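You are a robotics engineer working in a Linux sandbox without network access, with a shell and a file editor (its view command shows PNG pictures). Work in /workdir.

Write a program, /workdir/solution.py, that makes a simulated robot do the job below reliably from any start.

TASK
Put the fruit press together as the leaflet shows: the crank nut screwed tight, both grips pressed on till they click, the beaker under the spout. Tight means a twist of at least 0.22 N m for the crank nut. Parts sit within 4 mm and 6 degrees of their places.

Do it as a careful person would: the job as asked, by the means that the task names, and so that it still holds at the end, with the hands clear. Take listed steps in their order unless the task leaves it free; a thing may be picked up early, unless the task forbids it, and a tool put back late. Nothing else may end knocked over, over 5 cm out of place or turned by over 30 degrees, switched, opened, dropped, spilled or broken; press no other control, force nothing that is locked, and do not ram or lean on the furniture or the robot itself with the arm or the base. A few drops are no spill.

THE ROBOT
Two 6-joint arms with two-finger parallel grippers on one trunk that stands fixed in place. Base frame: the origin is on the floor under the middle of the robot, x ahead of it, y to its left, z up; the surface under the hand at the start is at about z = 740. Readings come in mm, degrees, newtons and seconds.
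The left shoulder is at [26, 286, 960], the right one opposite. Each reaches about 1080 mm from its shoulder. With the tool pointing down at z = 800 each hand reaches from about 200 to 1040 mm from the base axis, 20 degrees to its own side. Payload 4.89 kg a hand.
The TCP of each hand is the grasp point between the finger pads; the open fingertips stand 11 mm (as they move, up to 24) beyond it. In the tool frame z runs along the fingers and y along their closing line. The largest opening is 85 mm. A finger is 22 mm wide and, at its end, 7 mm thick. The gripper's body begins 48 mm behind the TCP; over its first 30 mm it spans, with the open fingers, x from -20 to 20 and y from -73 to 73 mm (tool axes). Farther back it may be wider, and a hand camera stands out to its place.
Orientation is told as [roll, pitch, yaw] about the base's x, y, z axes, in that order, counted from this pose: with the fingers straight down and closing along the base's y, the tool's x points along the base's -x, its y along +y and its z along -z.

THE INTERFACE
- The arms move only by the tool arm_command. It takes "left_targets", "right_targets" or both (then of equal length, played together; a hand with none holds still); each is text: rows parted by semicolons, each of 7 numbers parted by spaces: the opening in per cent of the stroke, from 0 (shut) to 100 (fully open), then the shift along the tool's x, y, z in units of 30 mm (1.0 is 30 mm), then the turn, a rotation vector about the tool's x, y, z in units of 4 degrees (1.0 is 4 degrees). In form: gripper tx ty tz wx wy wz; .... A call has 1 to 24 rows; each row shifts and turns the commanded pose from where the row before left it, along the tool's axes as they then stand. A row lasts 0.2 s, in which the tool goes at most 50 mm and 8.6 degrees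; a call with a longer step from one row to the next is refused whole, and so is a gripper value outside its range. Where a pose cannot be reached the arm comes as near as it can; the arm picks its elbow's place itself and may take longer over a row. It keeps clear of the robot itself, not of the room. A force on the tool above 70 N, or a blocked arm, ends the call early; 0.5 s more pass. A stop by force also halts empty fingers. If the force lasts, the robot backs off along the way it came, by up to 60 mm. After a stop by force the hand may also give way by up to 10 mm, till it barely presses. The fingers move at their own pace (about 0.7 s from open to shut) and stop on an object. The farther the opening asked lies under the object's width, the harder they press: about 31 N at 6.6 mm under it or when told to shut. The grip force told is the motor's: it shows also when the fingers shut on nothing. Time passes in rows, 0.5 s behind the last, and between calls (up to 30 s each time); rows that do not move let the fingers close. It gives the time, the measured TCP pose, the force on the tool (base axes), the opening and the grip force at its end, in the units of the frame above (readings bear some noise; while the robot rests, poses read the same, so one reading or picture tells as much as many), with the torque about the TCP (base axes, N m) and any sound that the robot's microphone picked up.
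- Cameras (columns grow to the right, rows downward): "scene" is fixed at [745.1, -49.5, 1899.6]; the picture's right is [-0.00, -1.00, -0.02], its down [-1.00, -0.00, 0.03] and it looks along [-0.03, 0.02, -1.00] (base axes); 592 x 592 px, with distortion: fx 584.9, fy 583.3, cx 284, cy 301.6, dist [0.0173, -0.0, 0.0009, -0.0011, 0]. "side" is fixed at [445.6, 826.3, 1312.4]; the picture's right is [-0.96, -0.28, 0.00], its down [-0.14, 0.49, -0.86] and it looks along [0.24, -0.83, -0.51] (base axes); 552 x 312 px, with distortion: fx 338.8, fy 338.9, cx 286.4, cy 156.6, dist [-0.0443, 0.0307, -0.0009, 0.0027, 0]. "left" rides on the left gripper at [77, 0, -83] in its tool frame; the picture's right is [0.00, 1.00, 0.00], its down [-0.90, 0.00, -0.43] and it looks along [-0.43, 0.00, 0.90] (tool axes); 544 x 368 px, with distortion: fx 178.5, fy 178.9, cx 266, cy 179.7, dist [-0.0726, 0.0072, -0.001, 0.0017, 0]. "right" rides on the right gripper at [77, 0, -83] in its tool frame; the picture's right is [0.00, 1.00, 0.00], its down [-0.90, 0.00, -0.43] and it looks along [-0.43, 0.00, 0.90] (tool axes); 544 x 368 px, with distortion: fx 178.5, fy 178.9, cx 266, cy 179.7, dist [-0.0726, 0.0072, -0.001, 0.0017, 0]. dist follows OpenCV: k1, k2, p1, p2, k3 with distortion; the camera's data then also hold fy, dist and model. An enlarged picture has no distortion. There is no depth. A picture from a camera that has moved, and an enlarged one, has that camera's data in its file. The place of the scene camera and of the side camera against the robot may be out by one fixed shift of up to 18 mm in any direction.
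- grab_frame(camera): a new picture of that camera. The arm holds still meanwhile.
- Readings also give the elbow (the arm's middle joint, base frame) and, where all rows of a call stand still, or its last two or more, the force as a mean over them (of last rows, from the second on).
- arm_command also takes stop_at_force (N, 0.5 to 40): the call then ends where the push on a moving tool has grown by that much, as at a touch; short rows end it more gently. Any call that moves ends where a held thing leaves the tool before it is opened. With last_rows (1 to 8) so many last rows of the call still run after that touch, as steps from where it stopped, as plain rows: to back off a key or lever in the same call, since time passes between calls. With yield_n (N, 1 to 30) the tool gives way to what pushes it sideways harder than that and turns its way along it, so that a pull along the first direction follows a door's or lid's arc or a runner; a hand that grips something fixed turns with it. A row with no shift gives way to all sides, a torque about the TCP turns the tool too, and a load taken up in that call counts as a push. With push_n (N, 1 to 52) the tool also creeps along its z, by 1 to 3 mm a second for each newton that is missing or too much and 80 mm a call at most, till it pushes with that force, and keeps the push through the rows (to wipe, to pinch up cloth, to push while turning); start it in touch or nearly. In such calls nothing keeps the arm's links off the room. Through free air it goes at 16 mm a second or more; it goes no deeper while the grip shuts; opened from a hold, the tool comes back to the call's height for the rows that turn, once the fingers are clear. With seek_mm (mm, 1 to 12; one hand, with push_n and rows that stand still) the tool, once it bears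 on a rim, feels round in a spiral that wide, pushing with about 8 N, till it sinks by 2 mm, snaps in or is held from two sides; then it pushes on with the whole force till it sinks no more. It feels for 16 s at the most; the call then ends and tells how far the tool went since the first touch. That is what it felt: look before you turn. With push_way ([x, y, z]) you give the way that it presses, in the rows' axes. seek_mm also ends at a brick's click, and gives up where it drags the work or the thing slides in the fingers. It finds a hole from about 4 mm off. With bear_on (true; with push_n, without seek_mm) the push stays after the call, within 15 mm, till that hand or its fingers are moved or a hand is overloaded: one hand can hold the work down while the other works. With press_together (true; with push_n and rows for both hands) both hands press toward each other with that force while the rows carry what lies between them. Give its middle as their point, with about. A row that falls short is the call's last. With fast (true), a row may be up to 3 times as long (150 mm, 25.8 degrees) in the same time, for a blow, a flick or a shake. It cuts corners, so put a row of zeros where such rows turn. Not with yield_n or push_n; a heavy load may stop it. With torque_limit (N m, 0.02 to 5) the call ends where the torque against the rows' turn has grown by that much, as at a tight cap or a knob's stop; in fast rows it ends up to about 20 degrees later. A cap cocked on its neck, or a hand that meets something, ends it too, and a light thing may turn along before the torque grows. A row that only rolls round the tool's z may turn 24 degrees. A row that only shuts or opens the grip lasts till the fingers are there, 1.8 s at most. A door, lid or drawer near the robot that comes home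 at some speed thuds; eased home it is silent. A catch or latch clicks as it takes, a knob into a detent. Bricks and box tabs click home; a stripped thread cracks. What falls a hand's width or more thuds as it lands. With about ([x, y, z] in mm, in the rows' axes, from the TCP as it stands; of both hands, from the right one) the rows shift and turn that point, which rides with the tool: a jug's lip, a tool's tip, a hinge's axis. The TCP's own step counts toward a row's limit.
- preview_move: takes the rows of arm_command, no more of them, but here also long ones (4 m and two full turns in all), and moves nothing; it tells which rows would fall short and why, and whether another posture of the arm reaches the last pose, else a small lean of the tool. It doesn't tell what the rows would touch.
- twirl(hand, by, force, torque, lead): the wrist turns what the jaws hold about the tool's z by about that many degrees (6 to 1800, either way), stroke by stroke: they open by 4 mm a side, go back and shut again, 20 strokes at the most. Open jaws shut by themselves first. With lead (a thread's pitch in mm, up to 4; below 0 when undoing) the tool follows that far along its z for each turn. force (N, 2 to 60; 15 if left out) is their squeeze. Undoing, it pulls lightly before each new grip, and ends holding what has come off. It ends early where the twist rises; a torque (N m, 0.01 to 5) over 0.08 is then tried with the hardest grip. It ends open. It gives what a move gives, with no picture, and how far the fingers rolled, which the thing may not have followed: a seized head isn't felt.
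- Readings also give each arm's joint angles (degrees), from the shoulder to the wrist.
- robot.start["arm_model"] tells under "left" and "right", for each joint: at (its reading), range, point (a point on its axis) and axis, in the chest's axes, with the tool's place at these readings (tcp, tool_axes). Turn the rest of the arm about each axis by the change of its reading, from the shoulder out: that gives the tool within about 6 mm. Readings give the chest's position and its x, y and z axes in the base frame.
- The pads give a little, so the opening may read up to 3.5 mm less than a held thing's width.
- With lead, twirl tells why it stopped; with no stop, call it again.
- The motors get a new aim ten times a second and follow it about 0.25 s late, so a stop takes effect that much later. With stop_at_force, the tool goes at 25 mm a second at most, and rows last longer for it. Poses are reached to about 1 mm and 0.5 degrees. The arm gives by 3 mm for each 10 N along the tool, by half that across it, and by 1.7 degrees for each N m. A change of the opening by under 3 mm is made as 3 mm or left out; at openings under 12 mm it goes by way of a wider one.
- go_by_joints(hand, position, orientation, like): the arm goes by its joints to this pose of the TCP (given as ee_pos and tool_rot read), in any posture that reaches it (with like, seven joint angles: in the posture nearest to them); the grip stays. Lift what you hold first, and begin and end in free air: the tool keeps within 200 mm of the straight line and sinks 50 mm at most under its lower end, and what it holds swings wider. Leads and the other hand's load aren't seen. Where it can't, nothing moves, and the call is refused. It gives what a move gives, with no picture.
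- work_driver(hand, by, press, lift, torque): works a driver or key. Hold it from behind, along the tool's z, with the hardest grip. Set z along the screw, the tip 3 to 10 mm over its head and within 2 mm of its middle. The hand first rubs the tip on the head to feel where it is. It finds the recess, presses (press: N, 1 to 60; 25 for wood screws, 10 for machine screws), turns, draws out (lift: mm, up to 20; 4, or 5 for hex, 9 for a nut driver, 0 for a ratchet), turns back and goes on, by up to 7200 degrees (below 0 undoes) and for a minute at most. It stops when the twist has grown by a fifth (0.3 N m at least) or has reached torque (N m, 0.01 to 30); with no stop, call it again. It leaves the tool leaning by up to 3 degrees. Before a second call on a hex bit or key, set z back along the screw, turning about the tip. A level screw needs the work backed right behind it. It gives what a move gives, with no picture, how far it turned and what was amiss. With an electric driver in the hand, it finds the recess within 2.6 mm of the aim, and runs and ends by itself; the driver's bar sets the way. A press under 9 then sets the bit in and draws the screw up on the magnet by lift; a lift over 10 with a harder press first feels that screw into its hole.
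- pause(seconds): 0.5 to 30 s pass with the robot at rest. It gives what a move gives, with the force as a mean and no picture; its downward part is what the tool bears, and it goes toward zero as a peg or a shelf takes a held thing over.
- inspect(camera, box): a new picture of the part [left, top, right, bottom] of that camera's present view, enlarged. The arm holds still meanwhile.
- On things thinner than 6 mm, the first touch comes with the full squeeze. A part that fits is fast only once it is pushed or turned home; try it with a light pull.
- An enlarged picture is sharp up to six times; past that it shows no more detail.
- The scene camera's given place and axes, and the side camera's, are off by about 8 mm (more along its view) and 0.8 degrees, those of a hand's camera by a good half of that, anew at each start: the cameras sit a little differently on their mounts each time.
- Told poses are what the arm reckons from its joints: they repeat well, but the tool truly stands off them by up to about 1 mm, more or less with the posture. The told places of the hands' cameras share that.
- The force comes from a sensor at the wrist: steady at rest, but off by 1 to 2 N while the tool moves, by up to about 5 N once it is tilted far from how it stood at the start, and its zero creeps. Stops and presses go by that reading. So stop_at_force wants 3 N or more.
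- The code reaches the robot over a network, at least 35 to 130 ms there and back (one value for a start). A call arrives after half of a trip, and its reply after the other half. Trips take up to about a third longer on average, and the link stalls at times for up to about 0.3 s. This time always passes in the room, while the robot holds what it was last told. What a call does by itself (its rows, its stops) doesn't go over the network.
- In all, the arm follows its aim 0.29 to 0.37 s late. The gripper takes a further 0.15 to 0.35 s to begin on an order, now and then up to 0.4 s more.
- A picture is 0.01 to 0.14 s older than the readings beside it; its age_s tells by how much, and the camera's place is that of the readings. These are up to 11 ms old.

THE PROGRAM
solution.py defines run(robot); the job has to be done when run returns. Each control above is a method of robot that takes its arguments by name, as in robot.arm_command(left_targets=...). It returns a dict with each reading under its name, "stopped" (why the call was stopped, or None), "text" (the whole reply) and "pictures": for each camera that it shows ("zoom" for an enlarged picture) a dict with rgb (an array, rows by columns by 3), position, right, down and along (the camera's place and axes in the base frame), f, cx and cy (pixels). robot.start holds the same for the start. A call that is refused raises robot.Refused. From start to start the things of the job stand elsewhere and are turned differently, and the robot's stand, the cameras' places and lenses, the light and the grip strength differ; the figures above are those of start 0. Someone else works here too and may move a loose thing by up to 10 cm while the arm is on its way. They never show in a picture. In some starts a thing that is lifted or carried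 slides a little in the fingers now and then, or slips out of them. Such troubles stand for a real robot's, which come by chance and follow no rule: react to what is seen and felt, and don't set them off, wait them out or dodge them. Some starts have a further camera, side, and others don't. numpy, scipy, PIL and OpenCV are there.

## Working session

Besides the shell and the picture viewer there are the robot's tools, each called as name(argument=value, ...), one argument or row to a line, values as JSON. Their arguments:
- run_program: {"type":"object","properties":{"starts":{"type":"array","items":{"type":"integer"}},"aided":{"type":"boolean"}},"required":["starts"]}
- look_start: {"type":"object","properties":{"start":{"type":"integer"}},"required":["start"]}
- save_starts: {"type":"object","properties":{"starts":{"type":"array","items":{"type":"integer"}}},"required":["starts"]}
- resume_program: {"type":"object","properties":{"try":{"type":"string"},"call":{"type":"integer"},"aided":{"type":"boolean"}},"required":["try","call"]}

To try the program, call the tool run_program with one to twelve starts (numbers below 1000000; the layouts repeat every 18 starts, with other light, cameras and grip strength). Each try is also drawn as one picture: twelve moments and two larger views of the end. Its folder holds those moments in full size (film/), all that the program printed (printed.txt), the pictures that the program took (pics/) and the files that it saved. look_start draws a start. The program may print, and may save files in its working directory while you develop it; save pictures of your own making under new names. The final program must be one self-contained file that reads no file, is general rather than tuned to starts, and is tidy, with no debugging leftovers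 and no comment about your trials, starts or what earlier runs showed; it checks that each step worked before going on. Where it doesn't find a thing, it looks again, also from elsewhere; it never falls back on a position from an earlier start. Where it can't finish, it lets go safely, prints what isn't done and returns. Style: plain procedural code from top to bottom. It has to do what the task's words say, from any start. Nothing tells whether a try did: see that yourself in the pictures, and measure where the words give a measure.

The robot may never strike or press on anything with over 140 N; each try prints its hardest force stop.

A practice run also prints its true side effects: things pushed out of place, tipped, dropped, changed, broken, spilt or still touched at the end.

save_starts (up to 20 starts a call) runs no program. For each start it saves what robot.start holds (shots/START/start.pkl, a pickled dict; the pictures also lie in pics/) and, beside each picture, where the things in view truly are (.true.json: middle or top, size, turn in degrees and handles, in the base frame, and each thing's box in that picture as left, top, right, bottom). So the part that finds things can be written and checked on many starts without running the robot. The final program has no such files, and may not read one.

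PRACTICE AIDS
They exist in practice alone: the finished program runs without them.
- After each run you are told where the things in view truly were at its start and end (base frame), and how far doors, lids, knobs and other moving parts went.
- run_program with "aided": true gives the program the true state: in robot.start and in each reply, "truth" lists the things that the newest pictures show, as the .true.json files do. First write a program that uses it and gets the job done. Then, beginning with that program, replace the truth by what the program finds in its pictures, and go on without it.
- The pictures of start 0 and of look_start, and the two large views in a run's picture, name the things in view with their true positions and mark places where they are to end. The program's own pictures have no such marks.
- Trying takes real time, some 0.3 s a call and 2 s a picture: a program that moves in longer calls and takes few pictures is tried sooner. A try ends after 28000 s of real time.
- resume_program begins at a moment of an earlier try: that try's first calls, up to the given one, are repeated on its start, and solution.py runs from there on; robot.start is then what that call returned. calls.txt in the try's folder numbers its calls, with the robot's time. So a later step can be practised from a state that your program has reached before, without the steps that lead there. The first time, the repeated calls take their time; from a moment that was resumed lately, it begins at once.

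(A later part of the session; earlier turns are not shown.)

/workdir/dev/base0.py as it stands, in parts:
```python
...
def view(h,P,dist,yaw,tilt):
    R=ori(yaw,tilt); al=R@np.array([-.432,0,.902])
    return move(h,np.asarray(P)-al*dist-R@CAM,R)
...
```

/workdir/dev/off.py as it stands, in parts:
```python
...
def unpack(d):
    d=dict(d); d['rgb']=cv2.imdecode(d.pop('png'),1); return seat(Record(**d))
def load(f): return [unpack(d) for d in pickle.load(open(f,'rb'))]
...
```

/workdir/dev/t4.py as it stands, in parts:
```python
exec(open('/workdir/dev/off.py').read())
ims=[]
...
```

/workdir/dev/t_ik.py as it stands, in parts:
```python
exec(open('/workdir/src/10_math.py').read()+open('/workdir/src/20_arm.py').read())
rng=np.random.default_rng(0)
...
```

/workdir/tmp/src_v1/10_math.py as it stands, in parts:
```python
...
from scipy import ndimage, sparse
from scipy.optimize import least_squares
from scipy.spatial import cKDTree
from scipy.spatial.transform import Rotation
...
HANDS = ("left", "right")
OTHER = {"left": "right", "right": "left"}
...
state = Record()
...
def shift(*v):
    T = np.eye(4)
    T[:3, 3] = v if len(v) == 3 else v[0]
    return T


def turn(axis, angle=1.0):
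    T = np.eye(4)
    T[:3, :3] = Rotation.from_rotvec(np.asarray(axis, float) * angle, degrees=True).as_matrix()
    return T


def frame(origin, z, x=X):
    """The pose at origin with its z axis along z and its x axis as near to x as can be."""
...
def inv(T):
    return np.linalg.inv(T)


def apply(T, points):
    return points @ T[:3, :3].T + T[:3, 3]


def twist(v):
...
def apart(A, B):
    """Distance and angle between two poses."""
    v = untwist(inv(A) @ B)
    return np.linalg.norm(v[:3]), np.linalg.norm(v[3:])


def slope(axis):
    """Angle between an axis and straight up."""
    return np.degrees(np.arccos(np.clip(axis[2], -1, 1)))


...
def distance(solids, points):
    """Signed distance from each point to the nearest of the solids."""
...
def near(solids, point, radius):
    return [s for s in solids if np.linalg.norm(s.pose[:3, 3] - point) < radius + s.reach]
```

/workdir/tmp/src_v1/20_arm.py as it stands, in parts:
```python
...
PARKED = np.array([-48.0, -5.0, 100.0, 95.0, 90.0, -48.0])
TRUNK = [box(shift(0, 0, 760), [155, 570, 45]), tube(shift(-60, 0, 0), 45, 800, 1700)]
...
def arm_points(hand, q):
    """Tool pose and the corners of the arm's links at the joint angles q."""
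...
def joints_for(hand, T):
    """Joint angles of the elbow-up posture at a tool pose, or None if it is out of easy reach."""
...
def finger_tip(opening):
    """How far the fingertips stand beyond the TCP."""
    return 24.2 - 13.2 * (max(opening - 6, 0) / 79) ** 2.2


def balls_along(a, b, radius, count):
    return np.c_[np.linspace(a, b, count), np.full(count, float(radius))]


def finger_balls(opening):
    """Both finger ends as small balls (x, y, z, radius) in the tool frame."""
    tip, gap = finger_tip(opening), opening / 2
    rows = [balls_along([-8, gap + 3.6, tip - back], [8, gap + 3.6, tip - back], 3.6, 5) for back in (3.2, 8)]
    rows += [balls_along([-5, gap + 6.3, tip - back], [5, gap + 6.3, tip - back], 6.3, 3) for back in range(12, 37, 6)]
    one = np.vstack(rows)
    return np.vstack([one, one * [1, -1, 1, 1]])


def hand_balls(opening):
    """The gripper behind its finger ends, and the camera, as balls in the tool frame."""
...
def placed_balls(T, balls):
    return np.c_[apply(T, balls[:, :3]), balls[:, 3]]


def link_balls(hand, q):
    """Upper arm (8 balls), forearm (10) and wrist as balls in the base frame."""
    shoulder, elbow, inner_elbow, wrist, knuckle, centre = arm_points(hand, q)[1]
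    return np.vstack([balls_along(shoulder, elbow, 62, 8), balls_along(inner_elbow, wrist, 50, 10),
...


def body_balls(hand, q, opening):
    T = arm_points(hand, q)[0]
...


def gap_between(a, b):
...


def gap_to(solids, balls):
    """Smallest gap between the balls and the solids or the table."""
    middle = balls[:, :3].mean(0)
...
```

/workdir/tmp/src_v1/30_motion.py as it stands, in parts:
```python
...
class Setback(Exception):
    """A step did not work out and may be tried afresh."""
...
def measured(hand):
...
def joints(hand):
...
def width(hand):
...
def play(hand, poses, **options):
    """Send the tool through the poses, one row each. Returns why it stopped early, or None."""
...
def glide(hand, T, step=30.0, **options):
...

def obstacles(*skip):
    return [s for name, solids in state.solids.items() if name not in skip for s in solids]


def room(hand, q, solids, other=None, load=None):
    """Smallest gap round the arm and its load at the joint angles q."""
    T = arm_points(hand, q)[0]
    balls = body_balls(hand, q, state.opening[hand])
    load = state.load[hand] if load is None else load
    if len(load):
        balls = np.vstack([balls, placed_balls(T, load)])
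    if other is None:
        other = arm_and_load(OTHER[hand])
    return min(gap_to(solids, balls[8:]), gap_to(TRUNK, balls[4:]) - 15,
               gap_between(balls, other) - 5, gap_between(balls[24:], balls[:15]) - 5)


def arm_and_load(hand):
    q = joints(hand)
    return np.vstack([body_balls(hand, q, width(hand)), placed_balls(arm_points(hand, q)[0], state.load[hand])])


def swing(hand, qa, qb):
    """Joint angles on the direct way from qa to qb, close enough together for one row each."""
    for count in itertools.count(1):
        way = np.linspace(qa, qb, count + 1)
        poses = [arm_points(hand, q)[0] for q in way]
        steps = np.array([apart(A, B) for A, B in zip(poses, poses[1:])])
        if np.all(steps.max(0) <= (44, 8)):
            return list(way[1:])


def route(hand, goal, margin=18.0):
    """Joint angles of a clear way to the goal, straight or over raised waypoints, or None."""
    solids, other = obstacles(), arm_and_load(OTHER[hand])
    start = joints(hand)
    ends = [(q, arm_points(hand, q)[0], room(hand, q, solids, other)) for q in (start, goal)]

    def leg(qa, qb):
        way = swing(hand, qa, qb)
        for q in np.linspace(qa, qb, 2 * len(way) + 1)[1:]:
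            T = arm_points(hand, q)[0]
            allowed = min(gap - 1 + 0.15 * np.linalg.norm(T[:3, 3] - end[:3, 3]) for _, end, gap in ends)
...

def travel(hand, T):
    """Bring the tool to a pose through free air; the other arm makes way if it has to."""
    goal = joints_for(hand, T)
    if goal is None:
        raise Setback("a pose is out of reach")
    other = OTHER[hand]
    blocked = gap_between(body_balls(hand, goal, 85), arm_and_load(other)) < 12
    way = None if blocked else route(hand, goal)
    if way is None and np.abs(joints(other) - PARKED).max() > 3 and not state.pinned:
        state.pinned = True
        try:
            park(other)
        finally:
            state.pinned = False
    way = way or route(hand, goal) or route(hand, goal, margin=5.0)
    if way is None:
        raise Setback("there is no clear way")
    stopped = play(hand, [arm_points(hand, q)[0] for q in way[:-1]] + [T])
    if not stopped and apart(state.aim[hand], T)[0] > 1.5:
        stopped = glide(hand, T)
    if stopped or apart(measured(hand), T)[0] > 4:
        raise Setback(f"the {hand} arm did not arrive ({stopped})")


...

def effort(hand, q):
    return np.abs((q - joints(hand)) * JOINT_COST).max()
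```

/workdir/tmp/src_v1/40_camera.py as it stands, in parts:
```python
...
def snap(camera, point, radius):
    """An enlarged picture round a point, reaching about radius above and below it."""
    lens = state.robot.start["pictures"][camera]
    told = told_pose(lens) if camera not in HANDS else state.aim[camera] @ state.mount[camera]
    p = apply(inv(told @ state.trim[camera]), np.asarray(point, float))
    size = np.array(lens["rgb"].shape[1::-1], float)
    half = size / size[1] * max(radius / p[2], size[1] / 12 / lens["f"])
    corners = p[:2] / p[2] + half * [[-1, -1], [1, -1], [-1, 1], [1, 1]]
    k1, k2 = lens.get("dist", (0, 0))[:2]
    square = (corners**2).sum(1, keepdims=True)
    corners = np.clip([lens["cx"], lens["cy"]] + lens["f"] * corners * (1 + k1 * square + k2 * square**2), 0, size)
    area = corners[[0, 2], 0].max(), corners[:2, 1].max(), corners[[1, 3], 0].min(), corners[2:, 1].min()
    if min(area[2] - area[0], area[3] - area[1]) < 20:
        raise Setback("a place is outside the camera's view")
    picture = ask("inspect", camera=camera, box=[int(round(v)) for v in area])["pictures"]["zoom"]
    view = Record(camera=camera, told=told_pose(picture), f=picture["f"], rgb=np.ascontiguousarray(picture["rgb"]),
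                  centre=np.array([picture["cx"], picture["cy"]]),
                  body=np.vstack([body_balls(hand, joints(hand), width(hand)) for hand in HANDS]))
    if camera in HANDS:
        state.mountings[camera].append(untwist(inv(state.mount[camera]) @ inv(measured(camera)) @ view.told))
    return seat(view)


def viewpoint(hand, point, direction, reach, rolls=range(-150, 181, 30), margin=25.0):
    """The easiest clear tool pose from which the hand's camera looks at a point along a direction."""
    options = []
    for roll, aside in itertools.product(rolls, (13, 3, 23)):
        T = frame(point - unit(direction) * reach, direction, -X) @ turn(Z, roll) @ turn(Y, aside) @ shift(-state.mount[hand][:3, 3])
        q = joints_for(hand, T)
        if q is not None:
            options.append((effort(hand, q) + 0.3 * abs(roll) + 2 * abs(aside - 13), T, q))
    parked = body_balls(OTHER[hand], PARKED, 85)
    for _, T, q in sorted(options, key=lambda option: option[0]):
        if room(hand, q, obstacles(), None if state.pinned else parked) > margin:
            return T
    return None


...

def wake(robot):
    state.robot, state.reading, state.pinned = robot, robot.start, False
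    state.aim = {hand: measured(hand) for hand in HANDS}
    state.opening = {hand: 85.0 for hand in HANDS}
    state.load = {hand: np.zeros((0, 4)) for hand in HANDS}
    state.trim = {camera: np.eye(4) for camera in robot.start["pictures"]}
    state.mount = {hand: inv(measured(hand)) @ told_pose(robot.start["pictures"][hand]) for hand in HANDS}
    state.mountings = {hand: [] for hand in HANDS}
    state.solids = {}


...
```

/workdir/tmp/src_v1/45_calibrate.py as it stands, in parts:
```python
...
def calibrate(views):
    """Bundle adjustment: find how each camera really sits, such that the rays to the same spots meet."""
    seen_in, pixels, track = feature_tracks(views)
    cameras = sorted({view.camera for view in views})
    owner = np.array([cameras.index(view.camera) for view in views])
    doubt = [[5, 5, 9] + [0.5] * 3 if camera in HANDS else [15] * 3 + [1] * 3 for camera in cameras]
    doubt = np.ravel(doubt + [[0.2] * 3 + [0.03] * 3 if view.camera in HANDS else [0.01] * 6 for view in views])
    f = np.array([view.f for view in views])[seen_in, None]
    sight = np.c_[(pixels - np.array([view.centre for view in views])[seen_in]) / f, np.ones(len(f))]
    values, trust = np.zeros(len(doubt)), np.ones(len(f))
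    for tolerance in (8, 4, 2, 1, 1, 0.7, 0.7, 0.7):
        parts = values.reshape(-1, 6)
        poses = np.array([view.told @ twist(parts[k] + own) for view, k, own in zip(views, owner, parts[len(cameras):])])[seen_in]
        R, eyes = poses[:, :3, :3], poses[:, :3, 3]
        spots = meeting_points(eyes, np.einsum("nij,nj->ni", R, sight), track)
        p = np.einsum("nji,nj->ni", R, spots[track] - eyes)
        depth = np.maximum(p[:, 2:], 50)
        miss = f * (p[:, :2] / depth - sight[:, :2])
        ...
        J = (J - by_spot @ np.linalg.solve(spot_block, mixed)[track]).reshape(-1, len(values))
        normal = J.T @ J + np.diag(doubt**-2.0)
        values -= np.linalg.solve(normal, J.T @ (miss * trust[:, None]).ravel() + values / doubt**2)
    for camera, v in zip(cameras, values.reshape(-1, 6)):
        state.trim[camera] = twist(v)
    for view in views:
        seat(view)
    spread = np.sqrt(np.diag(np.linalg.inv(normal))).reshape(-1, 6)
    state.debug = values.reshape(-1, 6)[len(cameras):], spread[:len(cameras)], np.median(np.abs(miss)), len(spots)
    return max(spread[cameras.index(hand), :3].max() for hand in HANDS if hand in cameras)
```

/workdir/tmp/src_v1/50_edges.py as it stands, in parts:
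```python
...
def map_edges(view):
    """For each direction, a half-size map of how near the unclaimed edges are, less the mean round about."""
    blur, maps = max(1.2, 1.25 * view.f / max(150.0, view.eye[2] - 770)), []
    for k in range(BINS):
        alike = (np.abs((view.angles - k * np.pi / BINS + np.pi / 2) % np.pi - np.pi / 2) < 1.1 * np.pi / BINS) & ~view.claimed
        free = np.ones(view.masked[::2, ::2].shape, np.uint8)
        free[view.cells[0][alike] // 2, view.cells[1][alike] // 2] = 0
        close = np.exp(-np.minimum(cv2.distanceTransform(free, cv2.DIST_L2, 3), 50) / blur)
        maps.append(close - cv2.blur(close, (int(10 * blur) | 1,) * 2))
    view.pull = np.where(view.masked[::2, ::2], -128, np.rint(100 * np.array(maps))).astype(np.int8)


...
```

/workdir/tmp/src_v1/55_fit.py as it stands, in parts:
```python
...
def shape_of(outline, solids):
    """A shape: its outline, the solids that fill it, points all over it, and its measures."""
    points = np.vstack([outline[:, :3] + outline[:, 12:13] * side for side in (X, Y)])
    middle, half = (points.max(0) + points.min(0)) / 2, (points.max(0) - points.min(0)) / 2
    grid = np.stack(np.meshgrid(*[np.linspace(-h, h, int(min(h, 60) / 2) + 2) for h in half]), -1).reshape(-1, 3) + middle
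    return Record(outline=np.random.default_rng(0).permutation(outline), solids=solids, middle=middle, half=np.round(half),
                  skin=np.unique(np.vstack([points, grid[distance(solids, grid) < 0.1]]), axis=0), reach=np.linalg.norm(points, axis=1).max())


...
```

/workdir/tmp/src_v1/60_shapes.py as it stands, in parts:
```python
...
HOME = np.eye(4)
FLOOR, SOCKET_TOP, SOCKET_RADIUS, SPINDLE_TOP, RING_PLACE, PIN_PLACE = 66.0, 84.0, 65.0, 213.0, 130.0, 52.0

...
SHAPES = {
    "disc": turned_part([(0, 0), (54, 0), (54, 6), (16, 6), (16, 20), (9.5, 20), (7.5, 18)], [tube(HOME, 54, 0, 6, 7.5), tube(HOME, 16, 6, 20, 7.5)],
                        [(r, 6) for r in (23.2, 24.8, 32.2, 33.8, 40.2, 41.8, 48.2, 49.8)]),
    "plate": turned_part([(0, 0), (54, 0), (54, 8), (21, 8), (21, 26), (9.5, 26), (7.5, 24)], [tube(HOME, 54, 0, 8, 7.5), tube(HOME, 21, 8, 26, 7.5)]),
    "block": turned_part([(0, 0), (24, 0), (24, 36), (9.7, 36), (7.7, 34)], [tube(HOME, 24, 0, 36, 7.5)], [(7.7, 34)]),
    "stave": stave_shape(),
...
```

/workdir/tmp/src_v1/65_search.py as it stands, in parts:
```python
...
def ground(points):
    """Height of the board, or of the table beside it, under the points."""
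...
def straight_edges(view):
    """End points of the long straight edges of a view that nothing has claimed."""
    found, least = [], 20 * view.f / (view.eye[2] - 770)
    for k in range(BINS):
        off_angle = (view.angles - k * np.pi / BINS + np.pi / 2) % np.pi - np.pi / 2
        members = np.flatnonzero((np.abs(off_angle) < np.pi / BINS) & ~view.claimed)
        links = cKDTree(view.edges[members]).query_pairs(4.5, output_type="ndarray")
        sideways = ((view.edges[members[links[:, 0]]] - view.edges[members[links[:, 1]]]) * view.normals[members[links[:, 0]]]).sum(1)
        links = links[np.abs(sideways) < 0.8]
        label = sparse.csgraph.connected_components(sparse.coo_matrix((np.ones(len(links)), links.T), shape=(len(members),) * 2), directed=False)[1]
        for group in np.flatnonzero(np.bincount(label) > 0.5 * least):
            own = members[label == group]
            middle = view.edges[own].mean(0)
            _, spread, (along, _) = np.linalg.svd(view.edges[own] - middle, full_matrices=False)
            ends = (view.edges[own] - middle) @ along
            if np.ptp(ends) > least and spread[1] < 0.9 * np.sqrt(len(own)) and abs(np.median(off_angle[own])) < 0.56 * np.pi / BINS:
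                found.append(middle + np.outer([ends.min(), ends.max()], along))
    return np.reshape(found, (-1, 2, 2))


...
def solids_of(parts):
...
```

```bash
cd /workdir; python - <<'E'
import re
def sub(f,a,b,n=1):
    s=open(f).read(); assert a in s,(f,a); open(f,'w').write(s.replace(a,b,n))
sub('src/10_math.py','from scipy.optimize import least_squares\n','')
sub('src/10_math.py','''def apply(T, points):
    return points @ T[:3, :3].T + T[:3, 3]
''','''def apply(T, points):
    """Points as placed by a pose, or by each of several poses."""
    return points @ T[..., :3, :3].swapaxes(-1, -2) + (T[:3, 3] if T.ndim == 2 else T[:, None, :3, 3])
''')
sub('src/20_arm.py','''    rows += [balls_along([-5, gap + 6.3''','''    rows += [balls_along([-10.5, gap + out, tip - 0.5], [10.5, gap + out, tip - 0.5], 0.5, 4) for out in (0.5, 6.5)]
    rows += [balls_along([-5, gap + 6.3''')
s=open('src/40_camera.py').read(); s=s[:s.index('def wake(robot)')].rstrip()+'\n'; open('src/40_camera.py','w').write(s)
sub('src/40_camera.py','''centre=np.array([picture["cx"], picture["cy"]]),
''','''centre=np.array([picture["cx"], picture["cy"]]), scale=picture["f"] / np.linalg.norm(p),
''')
sub('src/40_camera.py','''    parked = body_balls(OTHER[hand], PARKED, 85)
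    for _, T, q in sorted(options, key=lambda option: option[0]):
        if room(hand, q, obstacles(), None if state.pinned else parked) > margin:
''','''    solids, other = obstacles(), fellow(hand)
    for _, T, q in sorted(options, key=lambda option: option[0]):
        if room(hand, q, solids, other) > margin:
''')
sub('src/45_calibrate.py','''    state.debug = values.reshape(-1, 6)[len(cameras):], spread[:len(cameras)], np.median(np.abs(miss)), len(spots)
''','')
sub('src/45_calibrate.py','values, trust = np.zeros(len(doubt)), np.ones(len(f))','values = np.zeros(len(doubt))')
sub('src/50_edges.py','1.25 * view.f / max(150.0, view.eye[2] - 770))','1.25 * view.scale)')
sub('src/65_search.py','20 * view.f / (view.eye[2] - 770)','20 * view.scale')
sub('dev/off.py',"d['rgb']=cv2.imdecode(d.pop('png'),1); return","d['rgb']=cv2.imdecode(d.pop('png'),1); d.setdefault('scale',d['f']/(d['told'][2,3]-770)); return")
s=open('src/30_motion.py').read()
a=s.index('def obstacles(*skip)'); b=s.index('def swing(')
s=s[:a]+'''def obstacles(*skip):
    return state.furniture + solids_of(part for part in state.loose + state.fitted if not any(part is other for other in skip))


def arm_and_load(hand, q, opening):
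    balls, held = body_balls(hand, q, opening), state.held[hand]
    if held is None:
        return balls
    return np.vstack([balls, placed_balls(arm_points(hand, q)[0] @ held.pose, SHAPES[held.kind].balls)])


def fellow(hand):
    """The other arm as balls: where it is if it has to stay there, else where it parks."""
    other = OTHER[hand]
    return arm_and_load(other, joints(other) if state.held[other] else PARKED, state.opening[other])


def room(hand, q, solids, other):
    """Smallest gap round the arm and its load at the joint angles q."""
    balls = arm_and_load(hand, q, state.opening[hand])
    return min(gap_to(solids, balls[8:]), gap_to(TRUNK, balls[4:]) - 15,
               gap_between(balls, other) - 5, gap_between(balls[24:], balls[:15]) - 5)


'''+s[b:]
s=s.replace('solids, other = obstacles(), arm_and_load(OTHER[hand])','solids, other = obstacles(), arm_and_load(OTHER[hand], joints(OTHER[hand]), width(OTHER[hand]))')
a=s.index('def travel(hand, T)'); b=s.index('def effort(')
s=s[:a]+'''def travel(hand, T, make_way=True):
    """Bring the tool to a pose through free air; the other arm, if empty, makes way if it has to."""
    goal, other = joints_for(hand, T), OTHER[hand]
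    if goal is None:
        raise Setback("a pose is out of reach")
    blocked = gap_between(arm_and_load(hand, goal, 85), body_balls(other, joints(other), width(other))) < 25
    movable = make_way and not state.held[other] and np.abs(joints(other) - PARKED).max() > 3
    way = None if blocked and movable else route(hand, goal)
    if way is None and movable:
        park(other)
        way = route(hand, goal)
    way = route(hand, goal, margin=5.0) if way is None else way
    if way is None:
        raise Setback("there is no clear way")
    stopped = play(hand, [arm_points(hand, q)[0] for q in way[:-1]] + [T])
    if not stopped and apart(state.aim[hand], T)[0] > 1.5:
        stopped = glide(hand, T)
    if stopped or apart(measured(hand), T)[0] > 4:
        raise Setback(f"the {hand} arm did not arrive ({stopped})")


def park(hand):
    travel(hand, arm_points(hand, PARKED)[0], make_way=False)


'''+s[b:]
open('src/30_motion.py','w').write(s)
sub('src/55_fit.py','''    return Record(outline=np.random.default_rng(0).permutation(outline), solids=solids, middle=middle, half=np.round(half),
                  skin=np.unique(np.vstack([points, grid[distance(solids, grid) < 0.1]]), axis=0), reach=np.linalg.norm(points, axis=1).max())''','''    skin = np.unique(np.vstack([points, grid[distance(solids, grid) < 0.1]]), axis=0)
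    coarse = skin[np.unique(np.round(skin / 16), axis=0, return_index=True)[1]]
    return Record(outline=np.random.default_rng(0).permutation(outline), solids=solids, middle=middle, half=np.round(half),
                  skin=skin, balls=np.c_[coarse, np.full(len(coarse), 5.0)], reach=np.linalg.norm(points, axis=1).max())''')
E
cat > src/70_grasps.py <<'E'


# ---------------------------------------------------------------- choosing grasps
# A grasp is a tool pose in the part's own frame, with the width between the fingers and a cost.

def grasp(tip, approach, closing, size, cost=0.0):
    pose = frame(np.asarray(tip, float), approach, np.cross(closing, approach)) @ shift(0, 0, -finger_tip(size))
    return Record(pose=pose, size=size, cost=cost)


def round_grasp(size, low, tilt=0.0, cost=0.0):
    """Across an upright round body, the tool tilted with its camera side down, the fingers reaching down to low."""
    return grasp([-0.17 * tilt, 0, low + 11 * np.sin(np.radians(tilt))], apply(turn(Y, tilt), -Z), -Y, size, cost)


def stave_grasps():
    """Across the thickness and across the width, all round the stave; those that can set it in its socket come first."""
    found = [grasp([0, 0, 55 - depth], apply(turn(Y, lean), -Z), Y, 10, (24 - depth) / 8 + abs(lean) / 10) for lean in (0, -15, 15) for depth in (24, 16)]
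    found += [grasp([0, 0, 55 - depth], apply(turn(Y, lean), -Z), Y, 10, 7) for lean in (-50, -30, 30, 50) for depth in (24,)]
    found += [grasp([0, 0, 55 - depth], apply(turn(X, lean), -Z), X, 31, 6 + abs(lean) / 30) for lean in (0, -20, 20, -40, 40) for depth in (22,)]
    for z, lean in itertools.product((0, 12, 24, 36, 47, 54), (0, -20, 20, -40, 40)):
        cost = 5 + abs(lean) / 30 + (max(z - 15, 0) / 18) ** 2
        corner = 11 * np.sin(np.radians(abs(lean)))
        found += [grasp([0, corner - past, z], apply(turn(X, lean), -Y), X, 31, cost + more) for past, more in ((8, 0), (3.5, 0.5), (1.5, 2))]
        found += [grasp([corner - past, 0, z], apply(turn(Y, lean), -X), Y, 10, cost + more) for past, more in ((8, 0), (-3, 1))]
    return found


def with_rolls(grasps):
    return grasps + [Record(**{**vars(g), "pose": g.pose @ turn(Z, 180)}) for g in grasps]


ALL_ROUND = np.array([turn(Z, yaw) for yaw in range(0, 360, 15)])
STAVE_TURNS = np.array([HOME, turn(X, 180), turn(Y, 180), turn(Z, 180)])
GRASPS = {
    "disc": [round_grasp(32, 8.5, 35)],
    "plate": [round_grasp(42, 11, 35)],
    "block": [round_grasp(48, 18), round_grasp(48, 14, 35, 1), round_grasp(48, 25, 0, 2)],
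    "stave": with_rolls(stave_grasps()),
    "hoop": with_rolls([grasp([0, 70.2, 9], -Z, Y, 14)]),
    "washer": [round_grasp(40, 2), round_grasp(40, 4, 0, 2), round_grasp(40, 2, 20, 2)],
    "crank": [round_grasp(32, 16)],
    "grip": with_rolls([grasp([-1.7, 0, 16.2], -X - Z, -Y, 23)]) + [round_grasp(23, 15, 0, 1)],
    "beaker": [round_grasp(45, 18, 20), round_grasp(45, 16, 35, 1), round_grasp(45, 24, 10, 2)],
}
TAKINGS = [(S @ g.pose, g) for g in with_rolls(GRASPS["stave"][:1]) for S in STAVE_TURNS[:2]]


def symmetries(kind):
    return STAVE_TURNS if kind == "stave" else ALL_ROUND


def gripper_balls(opening, backs=(0,)):
    """The gripper as balls, at several distances back along its way in."""
    balls = np.vstack([finger_balls(opening), hand_balls(opening)])
    return np.vstack([balls - [0, 0, back, 0] for back in backs])


def clearances(tools, balls, solids):
    """For each tool pose, the gap between the balls and the solids, and their height over the ground."""
    points = apply(tools, balls[:, :3])
    close = near(solids, tools[:, :3, 3].mean(0), 260)
    low = points[..., 2] - balls[:, 3] < max([s.pose[2, 3] + np.abs(s.pose[2, :3]) @ s.half for s in close], default=0) + 12
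    gaps = np.full(low.shape, 12.0)
    gaps[low] = distance(close, points[low]) - np.broadcast_to(balls[:, 3], low.shape)[low]
    return np.minimum(gaps.min(1), 12), (points[..., 2] - balls[:, 3] - ground(points)).min(1)


def arm_is_clear(hand, T, solids):
    q = joints_for(hand, T)
    if q is None:
        return False
    links = link_balls(hand, q)
    return min(gap_to(solids, links[8:]), gap_to(TRUNK, body_balls(hand, q, 50)[4:]) - 15) > 10


def deliveries(hand, kind, in_hand, size, step):
    """Ways to set a held part in its place, best first: the place as turned for it, and a cost."""
    places = step.place @ symmetries(kind)
    tools = places @ inv(in_hand)
    places, tools = (v[tools[:, 2, 2] < -0.5] for v in (places, tools))
    solids, found = obstacles(), []
    if len(tools):
        gaps, heights = clearances(tools, gripper_balls(size + RELEASE, (0, 30)), solids)
        for place, T, gap in zip(places, tools, np.minimum(gaps, heights)):
            if gap > step.least_gap and all(arm_is_clear(hand, shift(offset) @ T, solids) for offset in (step.way[0], 0 * Z)):
                q = joints_for(hand, T)
                found.append(Record(place=place, cost=-min(gap, 8) + effort(hand, q) / 90 + abs(q[5]) / 60 + abs(q[4] - 90) / 20 + abs(q[3] - 95) / 40))
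    return sorted(found, key=lambda way: way.cost)


def takings(in_hand, size):
    """Grasps by which the other hand can take over a held stave, as its tool poses in the giver's tool frame, best first."""
    giver, found = gripper_balls(size + 12, (0, 30)), []
    for G, _ in TAKINGS:
        gap = gap_between(giver, placed_balls(in_hand @ G, gripper_balls(30, (0, 40))))
        if gap > 5:
            found.append((min(gap, 25), in_hand @ G))
    return sorted(found, key=lambda option: -option[0])


def burden(part):
    """How much of the other loose parts lies over a part."""
    points = apply(part.pose, SHAPES[part.kind].skin[::3])
    others = near(solids_of(other for other in state.loose if other is not part), part.pose[:3, 3], 90)
    return np.mean(np.any([distance(others, points + rise * Z) < -1.5 for rise in (6, 14, 25, 40)], axis=0))


def pickups(part, step):
    """Ways to pick up a part for a step: hand, grasp, tool pose, opening and cost."""
    solids = [s for s in obstacles(part) if s.half[:2].min() < 170 or s.half[2] > 10]
    own, found, usable = solids_of([part]), [], {}
    grasps = [(g, part.pose @ S @ g.pose) for g in GRASPS[part.kind] for S in symmetries(part.kind)]
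    for size in {g.size for g, _ in grasps}:
        group = [(g, T) for g, T in grasps if g.size == size and T[2, 2] < -0.55]
        for spare in (14, 9, 5):
            if not group:
                break
            tools = np.array([T for _, T in group])
            gaps, heights = clearances(tools, gripper_balls(size + spare, (0, 25, 55)), solids)
            heights = np.minimum(heights, clearances(tools, finger_balls(size), [])[1])
            gaps = np.minimum(gaps, clearances(tools, hand_balls(size + spare), own)[0])
            for (g, T), gap, height in zip(group, gaps, heights):
                if gap > 0.3 and height > 0.6:
                    cost = g.cost + 6 / (0.3 + min(gap, 6)) + 6 / (spare / 2 - 1) + slope(-T[:3, 2]) / 25
                    found += [Record(hand=hand, part=part, grasp=g, tool=T, opening=size + spare, cost=cost + far_side(hand, T)) for hand in HANDS]
            group = [option for option, gap in zip(group, gaps) if gap < 5]
    for way in sorted(found, key=lambda way: way.cost):
        key = way.hand, id(way.grasp)
        if key not in usable:
            in_hand = inv(way.grasp.pose)
            direct = step.kind != "stave" or way.grasp.cost < 5
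            usable[key] = bool(deliveries(way.hand, part.kind, in_hand, way.grasp.size, step) if direct else takings(in_hand, way.grasp.size))
        if usable[key] and all(arm_is_clear(way.hand, T, solids) for T in (way.tool, way.tool @ shift(0, 0, -STANDOFF), shift(0, 0, 100) @ way.tool)):
            q = joints_for(way.hand, way.tool)
            way.cost += abs(q[5]) / 150
            yield way


def far_side(hand, T):
    """The cost of reaching across to the other arm's side."""
    return max(0.0, (T[1, 3] - state.press[1, 3]) * (1 if hand == "right" else -1) + 60) / 40


def best_pickup(part, step):
    return min(itertools.islice(pickups(part, step), 8), key=lambda way: way.cost, default=None)


def urgency(part):
    """Leaning staves go before standing ones, and these before the lying ones, from the top of a heap down."""
    lean = min(slope(part.pose[:3, 2]), slope(-part.pose[:3, 2]))
    if part.kind != "stave":
        return -part.setbacks
    height = part.pose[2, 3] - state.board[2, 3]
    return (3 if 4 < lean < 60 else 2 if lean <= 4 else height / 30) - 3 * (burden(part) > 0) - 1.5 * part.setbacks


def choose(step, parts):
    """The best way to pick up one of the parts, or None."""
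    best = None
    for rank, part in sorted(((urgency(part), part) for part in parts), key=lambda entry: -entry[0]):
        if best is not None and best.cost < 9 - 5 * rank:
            break
        way = best_pickup(part, step)
        if way is not None:
            way.cost -= 5 * rank
            best = way if best is None or way.cost < best.cost else best
    return best
E
cat > tmp/x.py <<'E'
exec(open('/workdir/dev/off.py').read())
g=round_grasp(32,8.5,35); print(g.pose); print(GRASPS['grip'][0].pose)
E
sed -i 's/^FLOOR, SOCKET_TOP/RELEASE, STANDOFF = 10.0, 55.0\nFLOOR, SOCKET_TOP/' src/60_shapes.py; python tmp/x.py
```

```text
[[ 0.82  0.   -0.57  7.27]
 [ 0.   -1.    0.    0.  ]
 [-0.57 -0.   -0.82 33.7 ]
 [ 0.    0.    0.    1.  ]]
[[ 0.71  0.   -0.71 15.09]
 [ 0.   -1.    0.    0.  ]
 [-0.71 -0.   -0.71 32.99]
 [ 0.    0.    0.    1.  ]]
```

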